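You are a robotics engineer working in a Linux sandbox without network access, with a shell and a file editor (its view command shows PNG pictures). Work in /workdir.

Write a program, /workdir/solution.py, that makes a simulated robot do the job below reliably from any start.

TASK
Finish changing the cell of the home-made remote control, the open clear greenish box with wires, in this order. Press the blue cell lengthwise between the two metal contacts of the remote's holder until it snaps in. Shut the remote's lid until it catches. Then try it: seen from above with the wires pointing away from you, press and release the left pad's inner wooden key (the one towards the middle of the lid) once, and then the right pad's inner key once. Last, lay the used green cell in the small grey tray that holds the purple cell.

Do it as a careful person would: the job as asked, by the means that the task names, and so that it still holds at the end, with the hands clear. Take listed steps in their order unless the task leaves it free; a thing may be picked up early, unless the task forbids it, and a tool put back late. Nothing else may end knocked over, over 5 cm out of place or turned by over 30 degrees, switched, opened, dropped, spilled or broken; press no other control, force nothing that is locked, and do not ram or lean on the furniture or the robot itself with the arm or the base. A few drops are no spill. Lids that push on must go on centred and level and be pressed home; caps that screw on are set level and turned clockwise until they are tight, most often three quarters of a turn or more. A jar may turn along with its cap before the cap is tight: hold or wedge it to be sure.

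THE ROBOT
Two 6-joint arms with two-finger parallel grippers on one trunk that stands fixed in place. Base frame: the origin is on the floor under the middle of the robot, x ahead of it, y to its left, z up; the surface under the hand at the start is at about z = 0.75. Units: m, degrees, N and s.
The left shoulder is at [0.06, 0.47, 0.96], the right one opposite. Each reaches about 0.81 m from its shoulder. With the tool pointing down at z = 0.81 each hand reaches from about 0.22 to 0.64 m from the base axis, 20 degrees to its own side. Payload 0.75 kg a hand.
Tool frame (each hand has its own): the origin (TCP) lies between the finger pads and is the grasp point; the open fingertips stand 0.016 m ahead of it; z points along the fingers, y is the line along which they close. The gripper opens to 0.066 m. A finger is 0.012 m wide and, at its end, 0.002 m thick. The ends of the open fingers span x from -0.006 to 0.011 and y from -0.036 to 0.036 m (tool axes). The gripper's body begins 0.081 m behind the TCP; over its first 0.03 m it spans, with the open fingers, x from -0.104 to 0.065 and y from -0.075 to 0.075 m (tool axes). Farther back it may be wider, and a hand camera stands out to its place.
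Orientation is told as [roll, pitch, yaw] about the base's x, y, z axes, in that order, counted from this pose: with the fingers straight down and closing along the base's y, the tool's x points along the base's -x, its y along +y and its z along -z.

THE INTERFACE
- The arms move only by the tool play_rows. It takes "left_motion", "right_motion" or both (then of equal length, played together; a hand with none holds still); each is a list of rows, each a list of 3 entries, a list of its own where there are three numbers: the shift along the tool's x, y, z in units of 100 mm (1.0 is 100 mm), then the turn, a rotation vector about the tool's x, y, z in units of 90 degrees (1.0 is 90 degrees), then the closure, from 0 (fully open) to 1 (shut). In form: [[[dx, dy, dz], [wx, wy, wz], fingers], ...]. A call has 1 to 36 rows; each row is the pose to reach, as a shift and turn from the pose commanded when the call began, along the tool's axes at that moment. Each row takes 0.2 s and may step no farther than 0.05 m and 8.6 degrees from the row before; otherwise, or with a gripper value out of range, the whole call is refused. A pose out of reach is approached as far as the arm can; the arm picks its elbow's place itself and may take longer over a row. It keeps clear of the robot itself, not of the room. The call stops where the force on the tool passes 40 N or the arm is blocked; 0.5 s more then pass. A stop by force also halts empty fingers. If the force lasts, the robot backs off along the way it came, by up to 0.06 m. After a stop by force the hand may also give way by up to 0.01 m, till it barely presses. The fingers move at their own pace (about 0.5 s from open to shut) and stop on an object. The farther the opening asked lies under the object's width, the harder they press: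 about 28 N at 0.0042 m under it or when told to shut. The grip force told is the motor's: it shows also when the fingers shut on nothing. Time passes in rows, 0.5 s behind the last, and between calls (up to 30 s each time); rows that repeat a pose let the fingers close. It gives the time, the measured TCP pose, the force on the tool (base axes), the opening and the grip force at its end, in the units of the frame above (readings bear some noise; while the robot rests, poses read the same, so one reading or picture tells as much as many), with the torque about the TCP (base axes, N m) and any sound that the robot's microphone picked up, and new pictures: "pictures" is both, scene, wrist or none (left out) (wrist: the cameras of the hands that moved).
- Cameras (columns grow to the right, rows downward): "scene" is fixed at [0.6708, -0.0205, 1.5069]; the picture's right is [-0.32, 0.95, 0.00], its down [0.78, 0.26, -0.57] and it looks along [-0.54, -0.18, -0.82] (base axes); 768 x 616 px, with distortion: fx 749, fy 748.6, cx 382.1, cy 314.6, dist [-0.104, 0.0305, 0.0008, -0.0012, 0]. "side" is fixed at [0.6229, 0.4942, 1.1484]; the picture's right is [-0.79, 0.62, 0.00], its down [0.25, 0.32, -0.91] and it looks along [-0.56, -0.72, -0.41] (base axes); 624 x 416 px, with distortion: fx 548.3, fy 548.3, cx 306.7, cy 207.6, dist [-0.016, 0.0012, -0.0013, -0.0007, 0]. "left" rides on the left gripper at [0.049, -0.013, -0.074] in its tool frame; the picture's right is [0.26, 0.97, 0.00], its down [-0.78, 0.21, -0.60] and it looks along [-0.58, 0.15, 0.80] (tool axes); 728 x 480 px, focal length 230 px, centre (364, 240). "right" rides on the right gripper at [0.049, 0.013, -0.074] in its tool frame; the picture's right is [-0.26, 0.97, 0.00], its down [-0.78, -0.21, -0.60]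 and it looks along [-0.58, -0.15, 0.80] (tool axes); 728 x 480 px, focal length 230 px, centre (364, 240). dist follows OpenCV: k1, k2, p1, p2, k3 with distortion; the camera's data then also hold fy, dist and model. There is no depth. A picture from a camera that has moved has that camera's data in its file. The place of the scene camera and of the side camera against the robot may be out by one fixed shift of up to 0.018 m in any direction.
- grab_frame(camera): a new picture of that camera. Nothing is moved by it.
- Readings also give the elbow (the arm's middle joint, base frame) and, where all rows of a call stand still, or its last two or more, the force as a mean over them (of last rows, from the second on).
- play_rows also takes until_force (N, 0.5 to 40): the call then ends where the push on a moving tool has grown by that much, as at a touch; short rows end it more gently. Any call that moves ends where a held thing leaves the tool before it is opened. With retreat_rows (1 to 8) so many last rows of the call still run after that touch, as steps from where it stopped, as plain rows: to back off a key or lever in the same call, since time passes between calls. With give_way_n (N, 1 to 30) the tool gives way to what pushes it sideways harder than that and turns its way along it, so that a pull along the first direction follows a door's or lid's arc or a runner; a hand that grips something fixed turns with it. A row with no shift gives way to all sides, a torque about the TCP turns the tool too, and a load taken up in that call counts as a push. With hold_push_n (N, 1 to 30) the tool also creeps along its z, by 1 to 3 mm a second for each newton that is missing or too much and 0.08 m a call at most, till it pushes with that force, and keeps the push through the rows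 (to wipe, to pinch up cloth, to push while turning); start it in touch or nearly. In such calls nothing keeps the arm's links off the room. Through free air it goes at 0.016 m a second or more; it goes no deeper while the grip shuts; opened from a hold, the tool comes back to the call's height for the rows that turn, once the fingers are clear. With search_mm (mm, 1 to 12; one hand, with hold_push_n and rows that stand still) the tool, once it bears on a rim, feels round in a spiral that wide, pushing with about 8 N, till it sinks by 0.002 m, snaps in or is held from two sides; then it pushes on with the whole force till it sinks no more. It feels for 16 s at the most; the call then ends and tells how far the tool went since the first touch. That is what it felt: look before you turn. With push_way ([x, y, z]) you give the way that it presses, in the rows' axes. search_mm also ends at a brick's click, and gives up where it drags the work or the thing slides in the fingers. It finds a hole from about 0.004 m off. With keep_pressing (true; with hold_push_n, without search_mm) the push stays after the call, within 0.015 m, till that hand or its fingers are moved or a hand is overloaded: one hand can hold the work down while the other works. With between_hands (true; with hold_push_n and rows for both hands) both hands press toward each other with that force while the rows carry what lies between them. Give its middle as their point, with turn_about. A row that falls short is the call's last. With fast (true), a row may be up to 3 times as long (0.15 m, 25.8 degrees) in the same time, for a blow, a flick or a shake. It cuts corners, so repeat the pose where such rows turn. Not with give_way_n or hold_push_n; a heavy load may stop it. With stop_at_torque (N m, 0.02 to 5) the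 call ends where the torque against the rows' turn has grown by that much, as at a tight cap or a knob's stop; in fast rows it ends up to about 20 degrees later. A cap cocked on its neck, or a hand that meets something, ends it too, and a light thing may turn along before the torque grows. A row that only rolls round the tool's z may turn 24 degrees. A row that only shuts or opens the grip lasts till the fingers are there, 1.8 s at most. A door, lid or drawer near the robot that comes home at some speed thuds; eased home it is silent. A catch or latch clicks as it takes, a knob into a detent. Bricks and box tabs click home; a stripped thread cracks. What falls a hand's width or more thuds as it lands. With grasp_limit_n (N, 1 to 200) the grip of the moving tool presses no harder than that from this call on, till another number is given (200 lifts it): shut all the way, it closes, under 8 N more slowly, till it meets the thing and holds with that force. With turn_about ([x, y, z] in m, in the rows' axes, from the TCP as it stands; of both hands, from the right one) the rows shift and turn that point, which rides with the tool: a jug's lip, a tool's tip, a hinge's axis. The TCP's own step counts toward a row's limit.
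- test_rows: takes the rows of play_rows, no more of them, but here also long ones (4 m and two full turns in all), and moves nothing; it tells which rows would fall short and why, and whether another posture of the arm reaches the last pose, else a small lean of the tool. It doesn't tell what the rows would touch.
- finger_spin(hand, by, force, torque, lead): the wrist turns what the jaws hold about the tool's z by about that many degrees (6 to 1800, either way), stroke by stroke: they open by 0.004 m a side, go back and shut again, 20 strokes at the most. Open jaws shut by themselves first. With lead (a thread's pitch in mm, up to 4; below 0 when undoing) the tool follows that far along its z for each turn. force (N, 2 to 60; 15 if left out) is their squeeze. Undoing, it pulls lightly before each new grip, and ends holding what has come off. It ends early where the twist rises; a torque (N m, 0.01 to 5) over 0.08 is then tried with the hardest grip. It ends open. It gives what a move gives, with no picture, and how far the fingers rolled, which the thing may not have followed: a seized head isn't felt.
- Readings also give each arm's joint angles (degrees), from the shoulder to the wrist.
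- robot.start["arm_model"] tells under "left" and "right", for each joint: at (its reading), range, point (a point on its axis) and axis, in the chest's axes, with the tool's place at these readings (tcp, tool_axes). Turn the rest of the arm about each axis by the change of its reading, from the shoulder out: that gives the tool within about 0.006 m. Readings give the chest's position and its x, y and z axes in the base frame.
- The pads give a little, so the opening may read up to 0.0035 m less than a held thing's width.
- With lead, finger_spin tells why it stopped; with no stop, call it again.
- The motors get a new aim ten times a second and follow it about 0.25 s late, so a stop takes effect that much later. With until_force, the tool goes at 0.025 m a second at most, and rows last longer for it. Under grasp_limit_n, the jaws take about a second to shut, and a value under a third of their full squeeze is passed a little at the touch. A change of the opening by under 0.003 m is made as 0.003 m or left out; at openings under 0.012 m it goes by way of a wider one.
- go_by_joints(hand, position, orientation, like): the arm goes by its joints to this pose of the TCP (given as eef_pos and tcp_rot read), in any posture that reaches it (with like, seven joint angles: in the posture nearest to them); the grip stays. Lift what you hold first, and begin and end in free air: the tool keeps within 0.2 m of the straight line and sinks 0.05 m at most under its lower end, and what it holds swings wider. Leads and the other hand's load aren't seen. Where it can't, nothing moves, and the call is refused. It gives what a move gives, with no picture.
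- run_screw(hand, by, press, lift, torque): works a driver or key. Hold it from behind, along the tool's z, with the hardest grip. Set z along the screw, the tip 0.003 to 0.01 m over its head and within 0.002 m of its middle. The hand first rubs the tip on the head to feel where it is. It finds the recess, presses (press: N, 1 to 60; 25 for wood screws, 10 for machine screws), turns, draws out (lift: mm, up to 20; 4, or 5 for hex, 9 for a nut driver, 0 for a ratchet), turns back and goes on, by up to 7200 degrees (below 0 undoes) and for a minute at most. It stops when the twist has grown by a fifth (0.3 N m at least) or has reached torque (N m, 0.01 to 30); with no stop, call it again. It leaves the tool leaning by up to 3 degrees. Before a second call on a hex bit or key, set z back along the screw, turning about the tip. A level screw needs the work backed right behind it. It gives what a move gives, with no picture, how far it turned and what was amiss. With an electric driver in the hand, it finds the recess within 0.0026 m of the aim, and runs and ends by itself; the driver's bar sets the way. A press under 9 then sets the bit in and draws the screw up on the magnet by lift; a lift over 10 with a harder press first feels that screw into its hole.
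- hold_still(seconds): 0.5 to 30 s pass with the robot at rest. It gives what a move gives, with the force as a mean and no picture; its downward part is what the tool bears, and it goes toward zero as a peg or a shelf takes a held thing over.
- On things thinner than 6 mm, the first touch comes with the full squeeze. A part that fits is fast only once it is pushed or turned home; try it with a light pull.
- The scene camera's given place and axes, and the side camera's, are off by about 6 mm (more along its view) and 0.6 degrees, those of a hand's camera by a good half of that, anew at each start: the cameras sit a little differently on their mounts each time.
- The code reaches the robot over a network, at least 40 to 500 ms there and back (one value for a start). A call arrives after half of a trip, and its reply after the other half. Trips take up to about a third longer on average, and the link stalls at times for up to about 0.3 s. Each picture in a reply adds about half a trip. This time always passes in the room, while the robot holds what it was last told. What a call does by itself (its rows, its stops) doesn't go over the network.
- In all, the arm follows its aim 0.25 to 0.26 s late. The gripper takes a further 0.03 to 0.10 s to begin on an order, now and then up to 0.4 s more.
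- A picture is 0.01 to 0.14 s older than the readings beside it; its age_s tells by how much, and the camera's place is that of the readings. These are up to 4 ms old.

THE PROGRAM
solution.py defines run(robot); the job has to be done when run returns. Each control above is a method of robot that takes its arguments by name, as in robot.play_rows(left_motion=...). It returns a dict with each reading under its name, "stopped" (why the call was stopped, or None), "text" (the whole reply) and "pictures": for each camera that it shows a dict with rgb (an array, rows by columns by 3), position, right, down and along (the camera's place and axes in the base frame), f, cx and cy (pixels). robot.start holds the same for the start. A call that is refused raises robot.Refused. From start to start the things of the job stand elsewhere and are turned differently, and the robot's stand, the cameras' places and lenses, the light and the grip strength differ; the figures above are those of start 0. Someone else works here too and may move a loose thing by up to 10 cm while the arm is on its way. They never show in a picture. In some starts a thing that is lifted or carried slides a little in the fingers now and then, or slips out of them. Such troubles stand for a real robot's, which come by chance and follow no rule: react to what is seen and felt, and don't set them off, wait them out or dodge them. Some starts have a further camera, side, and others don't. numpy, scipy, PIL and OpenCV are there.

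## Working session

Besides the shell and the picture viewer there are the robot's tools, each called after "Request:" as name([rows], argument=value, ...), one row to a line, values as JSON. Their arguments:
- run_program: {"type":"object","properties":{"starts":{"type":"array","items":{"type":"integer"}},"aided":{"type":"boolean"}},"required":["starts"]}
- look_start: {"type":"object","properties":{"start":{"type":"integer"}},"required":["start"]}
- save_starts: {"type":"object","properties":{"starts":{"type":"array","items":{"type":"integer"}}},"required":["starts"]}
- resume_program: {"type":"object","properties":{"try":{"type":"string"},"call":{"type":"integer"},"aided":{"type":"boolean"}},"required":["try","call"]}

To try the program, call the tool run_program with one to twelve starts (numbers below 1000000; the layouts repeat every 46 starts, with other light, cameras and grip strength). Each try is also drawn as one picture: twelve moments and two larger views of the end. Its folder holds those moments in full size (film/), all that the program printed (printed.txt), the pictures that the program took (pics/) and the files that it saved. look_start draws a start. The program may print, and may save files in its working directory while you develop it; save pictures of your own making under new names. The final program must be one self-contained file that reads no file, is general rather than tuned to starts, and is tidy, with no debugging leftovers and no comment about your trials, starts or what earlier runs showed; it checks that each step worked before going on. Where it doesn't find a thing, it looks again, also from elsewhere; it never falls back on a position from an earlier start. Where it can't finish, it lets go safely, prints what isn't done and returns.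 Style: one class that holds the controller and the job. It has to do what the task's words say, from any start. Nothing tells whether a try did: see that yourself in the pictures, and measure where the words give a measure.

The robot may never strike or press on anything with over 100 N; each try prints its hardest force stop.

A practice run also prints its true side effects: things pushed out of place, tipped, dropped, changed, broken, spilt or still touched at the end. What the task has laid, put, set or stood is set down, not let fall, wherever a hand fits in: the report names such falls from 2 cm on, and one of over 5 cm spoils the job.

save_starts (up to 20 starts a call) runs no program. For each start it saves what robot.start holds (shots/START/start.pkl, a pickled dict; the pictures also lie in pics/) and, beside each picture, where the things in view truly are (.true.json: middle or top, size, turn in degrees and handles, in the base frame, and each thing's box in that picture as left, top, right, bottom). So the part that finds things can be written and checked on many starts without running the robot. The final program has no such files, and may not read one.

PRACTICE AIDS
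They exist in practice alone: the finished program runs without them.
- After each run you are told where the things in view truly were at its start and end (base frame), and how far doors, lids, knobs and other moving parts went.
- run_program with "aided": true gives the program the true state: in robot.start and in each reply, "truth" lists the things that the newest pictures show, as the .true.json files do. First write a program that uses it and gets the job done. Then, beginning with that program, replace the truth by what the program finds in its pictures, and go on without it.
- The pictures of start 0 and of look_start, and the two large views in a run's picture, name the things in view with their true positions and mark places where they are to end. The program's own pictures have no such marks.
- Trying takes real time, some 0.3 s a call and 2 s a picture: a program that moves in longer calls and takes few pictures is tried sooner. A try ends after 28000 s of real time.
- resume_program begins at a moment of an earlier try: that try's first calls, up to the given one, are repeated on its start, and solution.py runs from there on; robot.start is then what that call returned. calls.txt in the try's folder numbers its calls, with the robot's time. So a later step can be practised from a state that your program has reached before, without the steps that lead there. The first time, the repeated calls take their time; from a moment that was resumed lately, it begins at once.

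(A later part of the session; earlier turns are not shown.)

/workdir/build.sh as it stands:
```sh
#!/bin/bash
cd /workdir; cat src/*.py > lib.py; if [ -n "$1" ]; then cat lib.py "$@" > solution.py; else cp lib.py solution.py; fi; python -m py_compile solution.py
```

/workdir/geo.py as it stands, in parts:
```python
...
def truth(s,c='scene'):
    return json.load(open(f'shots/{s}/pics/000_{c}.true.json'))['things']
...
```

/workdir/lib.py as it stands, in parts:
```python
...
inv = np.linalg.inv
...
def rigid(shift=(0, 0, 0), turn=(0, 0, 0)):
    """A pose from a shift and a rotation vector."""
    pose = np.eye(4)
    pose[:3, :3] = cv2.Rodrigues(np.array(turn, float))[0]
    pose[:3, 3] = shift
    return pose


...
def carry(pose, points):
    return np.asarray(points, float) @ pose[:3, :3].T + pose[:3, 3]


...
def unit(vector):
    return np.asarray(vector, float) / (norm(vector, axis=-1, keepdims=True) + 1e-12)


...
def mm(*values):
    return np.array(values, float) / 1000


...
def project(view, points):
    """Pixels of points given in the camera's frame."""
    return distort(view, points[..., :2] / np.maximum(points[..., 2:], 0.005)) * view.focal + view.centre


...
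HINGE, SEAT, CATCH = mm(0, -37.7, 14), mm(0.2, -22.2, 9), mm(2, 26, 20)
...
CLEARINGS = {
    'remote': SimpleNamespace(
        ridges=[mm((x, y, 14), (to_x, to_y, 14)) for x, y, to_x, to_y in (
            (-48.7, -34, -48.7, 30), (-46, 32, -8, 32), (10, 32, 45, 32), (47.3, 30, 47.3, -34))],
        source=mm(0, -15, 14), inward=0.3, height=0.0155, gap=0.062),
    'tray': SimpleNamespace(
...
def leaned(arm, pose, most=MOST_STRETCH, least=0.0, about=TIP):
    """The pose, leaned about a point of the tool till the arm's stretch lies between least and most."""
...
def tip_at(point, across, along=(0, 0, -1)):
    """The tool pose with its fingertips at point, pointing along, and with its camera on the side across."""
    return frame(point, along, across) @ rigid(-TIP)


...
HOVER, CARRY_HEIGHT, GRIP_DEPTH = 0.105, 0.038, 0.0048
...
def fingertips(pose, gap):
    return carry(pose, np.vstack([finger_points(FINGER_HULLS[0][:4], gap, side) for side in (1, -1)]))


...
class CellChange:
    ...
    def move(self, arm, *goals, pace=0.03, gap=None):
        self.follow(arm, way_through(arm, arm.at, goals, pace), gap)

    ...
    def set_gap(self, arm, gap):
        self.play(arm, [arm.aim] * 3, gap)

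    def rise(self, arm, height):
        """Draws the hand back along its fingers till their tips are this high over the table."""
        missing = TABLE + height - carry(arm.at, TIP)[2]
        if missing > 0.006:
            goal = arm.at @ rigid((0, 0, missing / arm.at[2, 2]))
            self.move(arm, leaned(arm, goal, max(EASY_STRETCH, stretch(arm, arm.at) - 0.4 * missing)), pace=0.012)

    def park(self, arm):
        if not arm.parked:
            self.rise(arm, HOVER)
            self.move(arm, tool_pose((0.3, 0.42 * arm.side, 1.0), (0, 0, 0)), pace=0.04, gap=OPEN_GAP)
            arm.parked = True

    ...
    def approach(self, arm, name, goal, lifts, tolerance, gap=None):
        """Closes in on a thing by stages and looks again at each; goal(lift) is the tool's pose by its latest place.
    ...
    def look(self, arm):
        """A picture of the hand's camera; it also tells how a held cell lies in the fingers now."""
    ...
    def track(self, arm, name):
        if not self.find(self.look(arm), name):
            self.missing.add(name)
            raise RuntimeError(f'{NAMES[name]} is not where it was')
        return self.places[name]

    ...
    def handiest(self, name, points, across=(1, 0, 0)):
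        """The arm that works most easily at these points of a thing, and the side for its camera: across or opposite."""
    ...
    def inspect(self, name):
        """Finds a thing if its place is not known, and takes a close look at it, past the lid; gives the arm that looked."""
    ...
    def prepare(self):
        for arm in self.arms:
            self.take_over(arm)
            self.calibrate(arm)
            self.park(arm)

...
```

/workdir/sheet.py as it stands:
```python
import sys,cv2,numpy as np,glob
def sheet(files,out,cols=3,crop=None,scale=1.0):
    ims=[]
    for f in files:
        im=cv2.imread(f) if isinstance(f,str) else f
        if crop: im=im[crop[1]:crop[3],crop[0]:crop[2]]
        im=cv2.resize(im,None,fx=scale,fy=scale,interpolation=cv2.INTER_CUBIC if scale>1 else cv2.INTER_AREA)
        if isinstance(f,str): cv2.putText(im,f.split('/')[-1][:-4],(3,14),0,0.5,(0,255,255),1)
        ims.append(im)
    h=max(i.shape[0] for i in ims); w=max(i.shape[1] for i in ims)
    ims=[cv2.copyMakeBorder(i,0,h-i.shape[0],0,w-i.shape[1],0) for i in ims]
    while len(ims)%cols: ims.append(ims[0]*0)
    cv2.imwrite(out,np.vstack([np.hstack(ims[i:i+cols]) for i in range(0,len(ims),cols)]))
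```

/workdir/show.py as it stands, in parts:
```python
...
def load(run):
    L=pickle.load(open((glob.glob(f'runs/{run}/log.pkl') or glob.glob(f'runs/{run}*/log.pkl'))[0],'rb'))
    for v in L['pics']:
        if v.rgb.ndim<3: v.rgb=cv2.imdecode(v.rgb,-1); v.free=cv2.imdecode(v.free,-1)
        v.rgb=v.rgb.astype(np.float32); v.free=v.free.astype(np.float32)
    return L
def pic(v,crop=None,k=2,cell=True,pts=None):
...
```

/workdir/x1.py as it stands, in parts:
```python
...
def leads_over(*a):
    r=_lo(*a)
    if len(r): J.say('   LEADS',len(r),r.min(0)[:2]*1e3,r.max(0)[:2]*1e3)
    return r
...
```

```bash
cd /workdir && ./build.sh && cat show.py && cat x1.py && cat dbg.py && python - <<'E'
from show import *
P=load('045_start31')['pics']
print([(v.n,v.tag) for v in P[:70]])
E
```

```text
from lib import *
import pickle,sys,glob
from sheet import sheet
np.set_printoptions(precision=1,suppress=True,linewidth=200)
def load(run):
    L=pickle.load(open((glob.glob(f'runs/{run}/log.pkl') or glob.glob(f'runs/{run}*/log.pkl'))[0],'rb'))
    for v in L['pics']:
        if v.rgb.ndim<3: v.rgb=cv2.imdecode(v.rgb,-1); v.free=cv2.imdecode(v.free,-1)
        v.rgb=v.rgb.astype(np.float32); v.free=v.free.astype(np.float32)
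    return L
def pic(v,crop=None,k=2,cell=True,pts=None):
    x0,y0,x1,y1=crop or (0,0,*v.rgb.shape[1::-1]); x0=max(x0,0); y0=max(y0,0)
    im=cv2.resize(np.ascontiguousarray(v.rgb[y0:y1,x0:x1,::-1]).astype(np.uint8),None,fx=k,fy=k,interpolation=cv2.INTER_CUBIC)
    P=[]
    if cell:
        for C in [c for n,c in getattr(v,'found',{}).items() if n in HUES]+([v.tool@v.inhand] if hasattr(v,'inhand') else []): P+=list(cell_outline(v,inv(v.pose)@C)[0])
        for n,T in getattr(v,'found',{}).items():
            if n not in HUES: P+=list(project(v,carry(inv(v.pose)@T,mm(*rim_of(-49.4,47.9,-36.9,32.6,14)) if n=='remote' else mm(*rim_of(-42,42,-37,37,14)))))
    if pts is not None: P+=list(project(v,carry(inv(v.pose),pts)))
    for p in P:
        ok=sample(v.free,p[None])[0]>.99
        cv2.circle(im,tuple(((p-[x0,y0]+.5)*k-.5).round().astype(int).tolist()),1,(0,255,255) if ok else (0,0,255),-1)
    cv2.putText(im,f'{v.n} {v.tag}',(3,14),0,.5,(255,255,255),1)
    return im
if __name__=='__main__':
    P=load(sys.argv[1])['pics']; ns=[int(a) for a in sys.argv[2:]]
    sheet([pic(P[n],(130,40,600,400) if P[n].cam in HANDS else None,1.1 if P[n].cam in HANDS else .66) for n in ns],'v/a.png',min(3,len(ns)))
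_sc=Dbg.shift_cell
def shift_cell(self,arm,grip,slide,height,turn):
    c=_sc(self,arm,grip,slide,height,turn); T=self.true_of('remote'); tr=carry(inv(T),self.truth['blue']['centre'])*1e3 if T is not None and 'blue' in self.truth else np.zeros(3)
    self.say('   HELD%+.1f'%(slide*1e3),'%.1f,%.1f,%.1f'%tuple((c[:3,3]-(0,SEAT[1],0))*1e3),'%.0fd'%(c[2,0]*57.3),'tip%.0f'%(1e3*fingertips(inv(self.places['remote'])@arm.at,arm.opening)[:,2].min()),'T%.1f,%.0f'%(tr[0],tr[2])); return c
Dbg.shift_cell=shift_cell
_lo=leads_over
def leads_over(*a):
    r=_lo(*a)
    if len(r): J.say('   LEADS',len(r),r.min(0)[:2]*1e3,r.max(0)[:2]*1e3)
    return r
_cf=Dbg.comes_free
def comes_free(self,arm):
    p=self.places['remote']; r=_cf(self,arm); self.say('   FREE',r,'%.1f'%(1e3*(carry(inv(p)@self.places['remote'],SEAT)[2]-SEAT[2]))); return r
Dbg.comes_free=comes_free


import pickle,sys,time,traceback,os
np.set_printoptions(precision=1,suppress=True,linewidth=200)
class Dbg(CellChange):
    def __init__(self,robot):
        self.pics=[]; self.calls=[]; self.truth={}; self.f=open('log.txt','w'); self.stack=[]; self.t=0; self.t0=time.time(); self.moving='blue'
        super().__init__(robot); self.note(robot.start)
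    @property
    def tag(self): return self.stack[-1] if self.stack else ''
    def say(self,*a): print(*a,file=self.f,flush=True)
    def note(self,reply):
        for t in reply.get('truth') or []:
            n=t['name']
            if n=='lithium cell':
                c=np.array(t['centre']); known={k:norm(c-self.truth[k]['centre']) for k in ('blue','green','purple') if k in self.truth}
                n=next((k for k,d in known.items() if d<0.003),None)
                if n is None and 'purple' not in self.truth and t['tilt']>5 and c[1]>0.03 and abs(t['yaw']+89)<3 and c[2]<0.765: n='purple'
                if n is None: n='blue' if ('blue' not in self.truth and t['yaw']==-90) else 'green' if 'green' not in self.truth else self.moving
            if 'centre' in t: self.truth[n]=t
    def read(self,reply):
        super().read(reply); self.t=reply['t']
        self.calls.append(dict(tag=self.tag,t=reply['t'],arms={a.name:(a.at,getattr(a,'aim',None),a.opening) for a in self.arms},r={k:v for k,v in reply.items() if k not in('pictures','truth','arm_model')}))
        extra=[k for k in reply if not k.startswith(('left_','right_','chest','arm_model')) and k not in('t','stopped','text','pictures','truth') and 'joints allow' not in k]
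        if reply.get('stopped') or extra: self.say('  !!',reply['t'],reply.get('stopped'),{k:reply[k] for k in extra})
        return reply
    def grab(self,camera):
        reply=self.robot.grab_frame(camera=camera); self.note(reply); v=view_of(reply['pictures'][camera])
        if reply.get('heard'): self.say('  !! heard at grab',reply['heard'])
        v.cam=camera; v.tag=self.tag; v.truth=dict(self.truth); v.n=len(self.pics); v.found={}; v.lid=self.lid; v.loaded=self.loaded; v.known={k:p for k,p in self.places.items() if k not in self.missing}; v.t=self.t
        for a in self.arms:
            if a.name==camera: v.mount=a.mount; v.opening=a.opening; v.held=a.held and dict(vars(a.held))
        self.pics.append(v)
        if len(self.pics)>3: self.pack(len(self.pics)-4)
        return v
    def pack(self,n):
        v=self.pics[n]
        if v.rgb.ndim==3: self.pics[n]=SimpleNamespace(**{**vars(v),'rgb':cv2.imencode('.png',v.rgb.astype(np.uint8))[1],'free':cv2.imencode('.png',v.free.astype(np.uint8))[1]})
    def follow(self,arm,goals,*a,**k):
        super().follow(arm,goals,*a,**k); g=goals[-1]; e=(arm.at[:3,3]-g[:3,3])*1e3
        if norm(e)>3 or VERBOSE or self.tag in('insert',): self.say('     move',arm.name,self.t,len(goals),'err',e,'str %.3f'%stretch(arm,g),'lean %.0f'%np.degrees(np.arccos(-g[2,2])))
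    def true_of(self,name):
        t=self.truth.get({'remote':'remote control','tray':'cell tray'}.get(name,name))
        if t is None: return None
        return rigid(t['centre'] if name in HUES else [*t['centre'][:2],t['foot_top_z'][0]],[0,0,np.radians(t['yaw'])])
    def find(self,view,name):
        known=None if name in self.missing else self.places[name]; t0=time.time(); del SCORES[:]; ok=super().find(view,name); o=f'   {view.n} {view.cam} {name} {SCORES[:1]+SCORES[1:][-1:]} {time.time()-t0:.1f}s'
        if not ok: self.say(o,'NOT FOUND'); return ok
        P=view.found[name]=self.places[name]; T=self.true_of(name)
        if known is not None: o+=f' d{(P[:3,3]-known[:3,3])*1e3}'
        else: o+=f' at{P[:3,3]*1e3}'
        if T is not None and (known is None or norm(P[:3,3]-T[:3,3])>.025): o+=f' vs true{(P[:3,3]-T[:3,3])*1e3}'
        if hasattr(view,'tool'):
            o+=f' tip{carry(inv(P)@view.tool,TIP)*1e3}'
            h=next(a.held for a in self.arms if a.name==view.cam)
            if h and name not in HUES:
                C=inv(P)@view.tool@h.cell; o+=f' cell{C[:3,3]*1e3} {C[1:3,0]*57.3}'
                if T is not None and h.colour in self.truth: o+=f" true{carry(inv(T),self.truth[h.colour]['centre'])*1e3}"
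        if name=='remote' and T is not None and 'remote control lid' in self.truth: o+=f" lid {self.truth['remote control lid']['now']:.0f} rc {np.round(T[:2,3]*1e3).astype(int)} {self.truth['remote control']['yaw']:.0f}"
        self.say(o); return ok
    def check_grip(self,arm,view):
        self.moving=arm.held.colour; del SCORES[:]; super().check_grip(arm,view); c=view.inhand=arm.held.cell
        if VERBOSE or len(SCORES)>1 or self.tag=='pick': self.say('     held',view.n,SCORES,arm.opening,(c[:3,3]-TIP)*1e3,'%.1f'%(c[2,0]*57.3),'taken',(arm.held.taken[:3,3]-TIP)*1e3,'%.1f'%(arm.held.taken[2,0]*57.3))
    def cell_in(self,arm,colour,name):
        C=super().cell_in(arm,colour,name); T=self.true_of(name)
        self.say('   cell_in',C[:3,3]*1e3,C[:3,0]*57.3,*(('true',carry(inv(T),self.truth[colour]['centre'])*1e3,self.truth[colour]['tilt']) if T is not None and colour in self.truth else ())); return C
    def measure_cell(self,arm):
        C=super().measure_cell(arm); self.say('   measured',SCORES[-1],C[:3,3]*1e3,C[:3,0]*57.3); return C
    def push(self,arm,contact,force):
        h=super().push(arm,contact,force); self.say('   push',force,repr(h),'lean %.0f'%np.degrees(np.arccos(-contact[2,2]))); return h
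    def rock(self,arm,poses,force):
        e=len(self.heard); n=len(self.calls); super().rock(arm,poses,force); c=[(c['r'].get('heard') or '').count('click') for c in self.calls[n:]]
        r=self.calls[n]; self.say('   TAP',c,'lean %.0f'%np.degrees(np.arccos(-poses[0][2,2])),'F%.0f'%norm(r['r'][arm.name+'_force']),'gap%.0f'%(arm.opening*1e3))
    def pick(self,colour,costs):
        i,k=np.unravel_index(costs.argmin(),costs.shape); g=GRIPS[k]; self.moving=colour
        c,r=easiest_roll(self.arms[i],self.places[colour],g,PICK_GAP,self.obstacles())
        self.say('   plan',HANDS[i],'total %.1f here %.1f'%(costs.min(),c),'side',np.sign(g[0,0]),'off %.0f pitch %.0f roll %.0f'%(carry(g,TIP)[0]*1e3,g[0,2]*57.3,r*57.3))
        return super().pick(colour,costs)
    def attempt(self,step):
        def logged():
            try: return step()
            except Exception as e:
                self.say('SETBACK',self.t,repr(e))
                if not isinstance(e,RuntimeError): self.say(traceback.format_exc())
                raise
        return super().attempt(logged)
    def save(self):
        for n in range(len(self.pics)): self.pack(n)
        pickle.dump(dict(pics=self.pics,calls=self.calls,arms=self.arms),open('log.pkl','wb'))
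VERBOSE=False
SCORES=[]
def _spy(f):
    def g(*a,**k):
        r=f(*a,**k); SCORES.append(round(float(r[1]),2)); return r
    return g
align,search,fit_cell=_spy(align),_spy(search),_spy(fit_cell)
def _wrap(name):
    inner=getattr(Dbg,name)
    def method(self,*a,**k):
        self.stack.append(name); self.say(' '*(len(self.stack)-1)+name,*[x if isinstance(x,(str,int,float)) else x.name for x in a if isinstance(x,(str,int,float,SimpleNamespace))],'t=%.0f/%.0f'%(self.t,time.time()-self.t0))
        try: return inner(self,*a,**k)
        finally: self.stack.pop()
    setattr(Dbg,name,method)
for _n in 'pull_lead uncover_cell calibrate survey inspect find_plus_end pick lower insert let_go leave_in_remote set_down press_cell raise_lid swing_lid press_lid try_key recover'.split(): _wrap(_n)
_gl=groove_lead
def groove_lead(view,cell):
    r=_gl(view,cell); J.say('     groove',view.n,'axis',cell[:2,0],'%.2f'%r); return r
def run(robot):
    global J
    J=Dbg(robot)
    try: main(J) if 'main' in globals() else J.run()
    finally: J.say('END',J.t,round(time.time()-J.t0),len(J.pics)); J.save()
[(0, 'calibrate'), (1, 'calibrate'), (2, 'calibrate'), (3, 'calibrate'), (4, 'survey'), (5, 'inspect'), (6, 'pull_lead'), (7, 'pull_lead'), (8, 'pull_lead'), (9, 'pull_lead'), (10, 'inspect'), (11, 'inspect'), (12, 'pull_lead'), (13, 'pull_lead'), (14, 'pull_lead'), (15, 'pull_lead'), (16, 'inspect'), (17, 'pull_lead'), (18, 'pull_lead'), (19, 'pull_lead'), (20, 'pull_lead'), (21, 'inspect'), (22, 'inspect'), (23, 'survey'), (24, 'inspect'), (25, 'pick'), (26, 'pick'), (27, 'pick'), (28, 'pick'), (29, 'pick'), (30, 'lower'), (31, 'lower'), (32, 'lower'), (33, 'lower'), (34, 'lower'), (35, 'lower'), (36, 'lower'), (37, 'lower'), (38, 'lower'), (39, 'insert'), (40, 'insert'), (41, 'insert'),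 (42, 'insert'), (43, 'insert'), (44, 'leave_in_remote'), (45, ''), (46, ''), (47, 'press_cell'), (48, 'press_cell'), (49, 'press_cell'), (50, 'press_cell'), (51, 'inspect'), (52, 'pull_lead'), (53, 'pull_lead'), (54, 'pull_lead'), (55, 'pull_lead'), (56, 'pull_lead'), (57, 'inspect'), (58, 'inspect'), (59, 'pull_lead'), (60, 'pull_lead'), (61, 'pull_lead'), (62, 'pull_lead'), (63, 'inspect'), (64, 'pull_lead'), (65, 'pull_lead'), (66, 'pull_lead'), (67, 'pull_lead'), (68, 'inspect'), (69, 'inspect')]
```

Request:
run_program(starts=[56])

```text
start 56: the program ran to its end; ended at 270 s after 166 calls; force stops 0; side effects: none; picture: runs/050_start56/film.png
truly, at the start (base frame, m): remote control middle [0.385, -0.117, 0.76], turned -177.0 degrees; remote control lid middle [0.383, -0.056, 0.792], turned to 120.2 degrees (shut 0.0, open 125.0); left pad inner key middle [0.4, -0.047, 0.795], slid to -0.0 (shut 0.0, open 0.002); right pad inner key middle [0.36, -0.049, 0.797], slid to -0.0 (shut 0.0, open 0.002); lithium cell middle [0.244, 0.044, 0.757], turned -24.0 degrees; cell tray top [0.34, 0.1, 0.753], turned -90.0 degrees; far small motor middle [0.378, -0.21, 0.758], turned 1.0 degrees; far small motor flag middle [0.377, -0.205, 0.758], turned to -0.0 degrees (shut 0.0, open 360.0); far gear motor middle [0.359, -0.219, 0.755], turned -7.0 degrees; green and black wire middle [0.342, -0.263, 0.753]; blue and red wire middle [0.341, -0.262, 0.753]; far gear motor flag middle [0.361, -0.197, 0.755], turned to -0.0 degrees (shut 0.0, open 360.0); near gear motor flag middle [0.467, -0.146, 0.755], turned to 0.0 degrees (shut 0.0, open 360.0); near gear motor middle [0.487, -0.136, 0.755], turned 116.0 degrees; spare motor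 middle [0.385, -0.41, 0.758], turned -30.0 degrees; right pad forward key middle [0.347, -0.042, 0.809], slid to -0.0 (shut 0.0, open 0.002)
truly, at the end (base frame, m): remote control middle [0.384, -0.124, 0.76], turned -176.0 degrees; remote control lid middle [0.385, -0.122, 0.77], turned to -0.0 degrees (shut 0.0, open 125.0); left pad inner key middle [0.403, -0.128, 0.775], slid to -0.0 (shut 0.0, open 0.002); right pad inner key middle [0.362, -0.132, 0.775], slid to -0.0 (shut 0.0, open 0.002); lithium cell middle [0.34, 0.101, 0.761], turned 90.0 degrees; cell tray top [0.338, 0.1, 0.753], turned -89.0 degrees; spare motor middle [0.385, -0.41, 0.758], turned -30.0 degrees; spare motor shaft middle [0.394, -0.394, 0.758], turned to -0.0 degrees (shut 0.0, open 360.0); craft stick offcut middle [0.375, 0.5, 0.751], turned -18.0 degrees; spare motor middle [0.39, -0.51, 0.758], turned -110.0 degrees; wire snippet middle [0.41, -0.379, 0.751], turned -70.0 degrees; craft stick offcut middle [0.375, 0.302, 0.751], turned 10.0 degrees; solder coil middle [0.44, -0.44, 0.754], turned -90.0 degrees; cardboard plate middle [0.45, 0.39, 0.751], turned -86.0 degrees; green and black wire middle [0.341, -0.267, 0.753]; blue and red wire middle [0.34, -0.266, 0.753]
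truly, parts that move: remote control lid turns from 0 (shut) to 125 (open) degrees: 120.2 at the start, -0 to 121.8 on the way, -0 at the end; left pad inner key slides from 0 (shut) to 2 (open) mm: -0 at the start, -0 to 1.5 on the way, -0 at the end; right pad inner key slides from 0 (shut) to 2 (open) mm: -0 at the start, -0 to 1.5 on the way, -0 at the end; far small motor flag turns from 0 (shut) to 360 (open) degrees: -0 at the start, -0 to 52416.7 on the way, 52416.7 at the end; far gear motor flag turns from 0 (shut) to 360 (open) degrees: -0 at the start, -0 to -0 on the way, -0 at the end; near gear motor flag turns from 0 (shut) to 360 (open) degrees: 0 at the start, 0 to 0 on the way, 0 at the end; right pad forward key slides from 0 (shut) to 2 (open) mm: -0 at the start, -0 to -0 on the way, -0 at the end; near small motor flag turns from 0 (shut) to 360 (open) degrees: 0 at the start, 0 to 0 on the way, 0 at the end
The job is done.
```

```bash
cd /workdir && python - <<'E'
from show import *
P=load('048_start46')['pics']
last=None
for v in P:
    s={k[:-11]:round(t['now']) for k,t in v.truth.items() if 'flag' in k}
    if s!=last: print(v.n,v.tag,v.t,s); last=s
P=load('045_start31')['pics']
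ims=[]
for n in (5,7,8,9,11,16,21,51,57):
    v=P[n]; Pl=v.found['remote']; c=project(v,carry(inv(v.pose)@Pl,mm((-40,10,10))))[0].astype(int)
    v.rgb=np.clip(v.rgb*1.5,0,255)
    w=75; x=int(np.clip(c[0]-w,0,728-2*w)); y=int(np.clip(c[1]-w,0,480-2*w))
    ims.append(pic(v,(x,y,x+2*w,y+2*w),3,cell=False))
sheet(ims,'v/a.png',3)
E
```

```text
0 calibrate 5.6 {'near gear': 0, 'near small': 0}
5 inspect 30.8 {'near gear': 0, 'near small': 0, 'far gear': 0, 'far small': 0}
47 try_key 188.3 {'near gear': 0, 'near small': 56445, 'far gear': 0, 'far small': 0}
58 lower 248.7 {'near gear': 0, 'near small': 56445, 'far gear': 0, 'far small': 56444}
```

View /workdir/v/a.png

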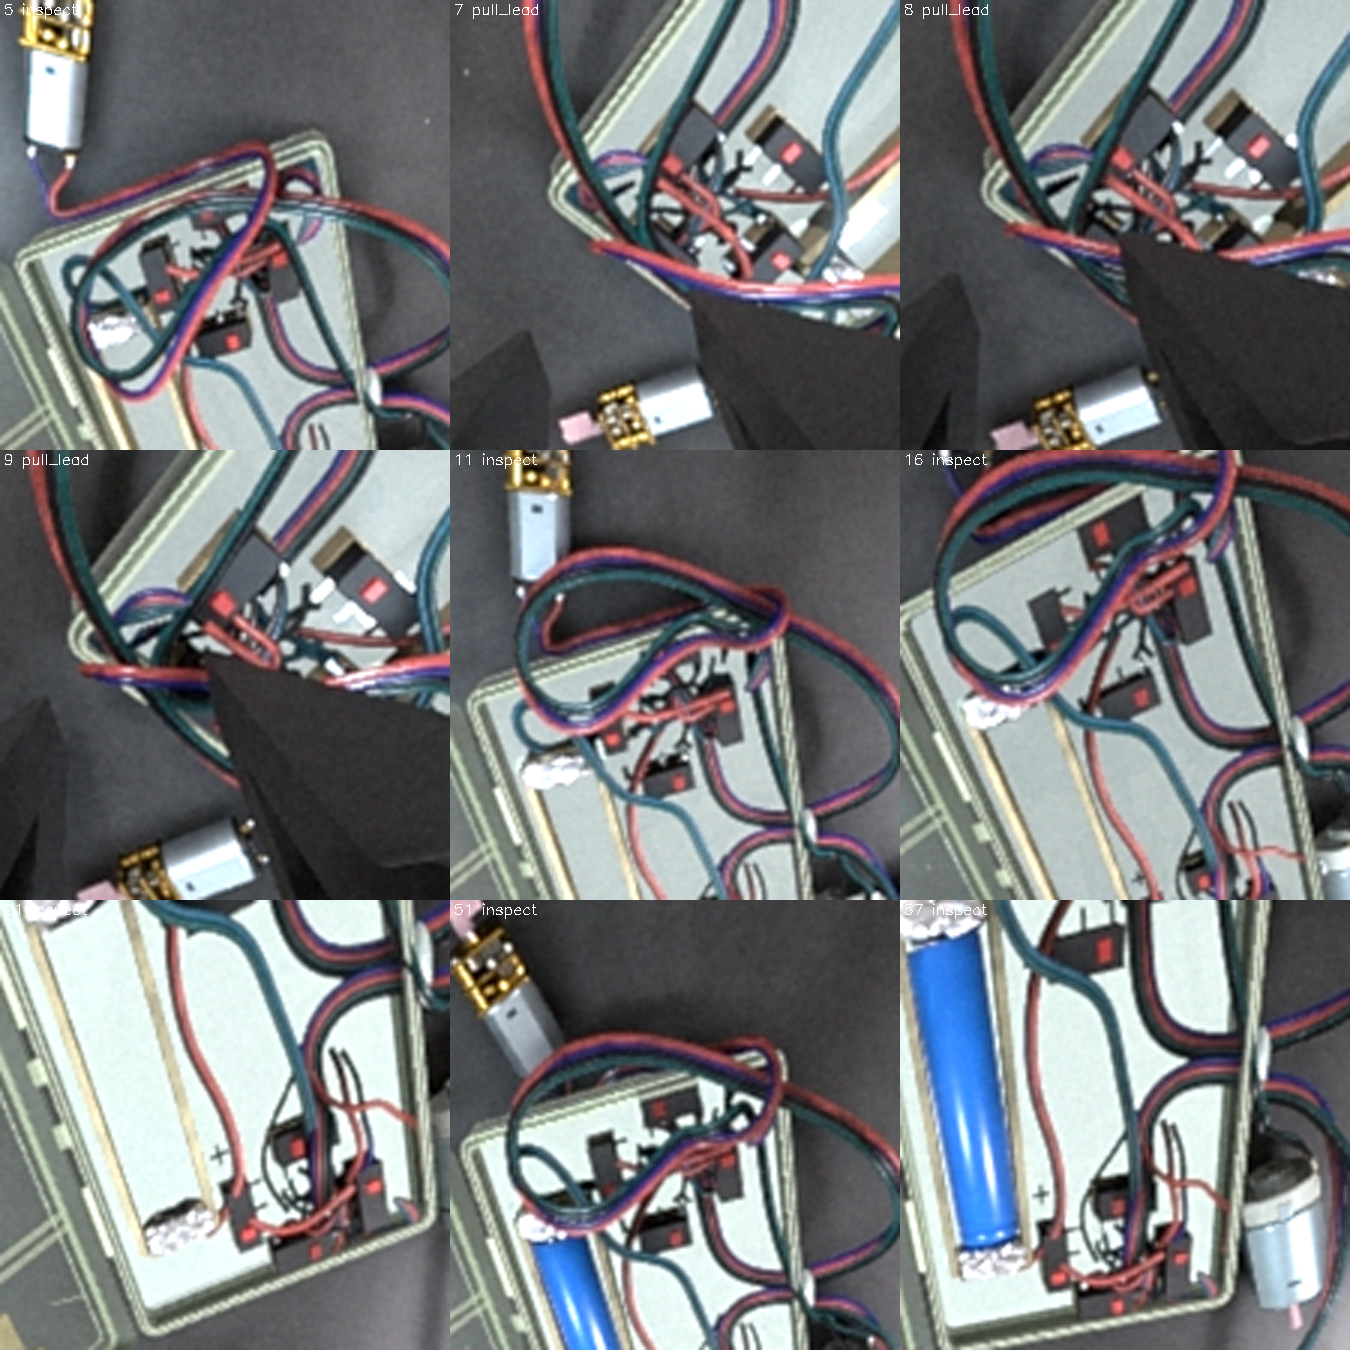

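```bash
cd /workdir && cat > x23.py <<'E'


def main(J):
    V=int(os.getcwd().split('start')[-1])//46
    J.prepare()
    for k in range(3):
        arm=J.inspect('remote'); c=leads_over(arm.view,J.places['remote'],CLEARINGS['remote'].ridges)
        if len(c)<2 or k==2: break
        s=np.sign(c[:,0].mean())
        if V==0:
            way=unit((J.places['remote'][:3,:3]@(-s,0.2,0))*(1,1,0)); point=SEAT+mm(-14*s,0,-3)
            arm,side=J.handiest('remote',[point,point+mm(-80*s,10,0)])
            def goal(lift,step=0): return leaned(arm,rigid(step*way)@J.places['remote']@tip_at(point+(0,0,lift),side))
            J.approach(arm,'remote',goal,(0.06,0.03,0.012,0),mm(5,3,2),0)
            for _ in range(5):
                before=J.places['remote']; J.move(arm,goal(0,0.022),pace=0.005)
                J.places['remote']=rigid(0.012*way)@before; J.track(arm,'remote')
            J.move(arm,goal(0),pace=0.004); J.rise(arm,HOVER)
            continue
        clearing=CLEARINGS['remote']; name='remote'; crossings=c
        middle = (crossings.min(0) + crossings.max(0)) / 2
        way = unit(middle - clearing.source)
        across = np.cross((0, 0, 1), way)
        spread = np.ptp(crossings @ across)
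        gap = min(spread + 0.022, clearing.gap)
        grip = (middle - clearing.inward * spread * way) * (1, 1, 0) + (0, 0, clearing.height)
        to,up={1:(mm(45*s,110,0),.03),2:(mm(120*s,60,0),.03),3:(mm(10*s,140,0),.045)}[V]
        to=(to-grip)*(1,1,0)
        arm, side = J.handiest(name, [grip, grip + to], across)
        def goal(lift, out=0.0):
            pose = leaned(arm, J.places[name] @ tip_at(grip + out * to + (0, 0, lift), side))
            low = fingertips(inv(J.places[name]) @ pose, gap)[:, 2].min()
            return rigid((clearing.height + lift - low) * J.places[name][:3, 2]) @ pose
        J.approach(arm, name, goal, (0.06, 0.03, 0.012, 0), mm(4, 4, 1), gap)
        J.set_gap(arm, 0)
        J.move(arm, goal(up*.6),goal(up,.3), pace=0.006); J.look(arm)
        J.move(arm, goal(up, .8), goal(0, 1), pace=0.006); J.look(arm)
        J.set_gap(arm, 0.02)
        J.rise(arm, HOVER); J.missing.add('remote')
    for a in J.arms: J.park(a)
E
./build.sh dbg.py x1.py x23.py
python - <<'E'
from show import *
import os
for d in sorted(glob.glob('runs/048_*')+glob.glob('runs/045_*')+glob.glob('runs/021_start10')):
    L=pickle.load(open(d+'/log.pkl','rb')); v=L['pics'][-1]
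    print(d,{k[:-11]:round(t['now']) for k,t in v.truth.items() if 'flag' in k})
E
```

```text
runs/021_start10 {'far small': 0, 'far gear': 0, 'near gear': 0, 'near small': 0}
runs/045_start16 {'near gear': 0, 'near small': 40854, 'far gear': 0, 'far small': -3}
runs/045_start22 {'near small': -6, 'near gear': 0}
runs/045_start31 {'near small': 2026, 'far small': 33061, 'near gear': 0, 'far gear': 0}
runs/045_start38 {'near gear': 0, 'near small': 35001, 'far gear': 0, 'far small': 0}
runs/045_start39 {'far small': 0, 'far gear': 0, 'near small': 32527, 'near gear': 0}
runs/045_start4 {'near gear': 0, 'far small': 0, 'near small': 38256, 'far gear': 0}
runs/048_start46 {'near gear': 0, 'near small': 56445, 'far gear': 0, 'far small': 56444}
runs/048_start47 {'far small': 0, 'far gear': 0, 'near small': 46908, 'near gear': 0}
runs/048_start48 {'far small': 44167, 'far gear': 0, 'near gear': 0, 'near small': 0}
runs/048_start49 {'far small': 64434, 'near small': 61252, 'far gear': 0}
runs/048_start50 {'near gear': 0, 'near small': 44038, 'far gear': 0, 'far small': 0}
runs/048_start51 {'near gear': 0, 'near small': 57874, 'far gear': 0, 'far small': 0}
runs/048_start52 {'far small': 3, 'far gear': 0, 'near small': 0}
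runs/048_start53 {'far gear': 0, 'far small': 0, 'near gear': 0, 'near small': 52482}
runs/048_start54 {'far small': 43888, 'near small': 50923, 'near gear': 0, 'far gear': 0}
runs/048_start55 {'near gear': 0, 'far small': 54426, 'far gear': 0, 'near small': 58354}
```

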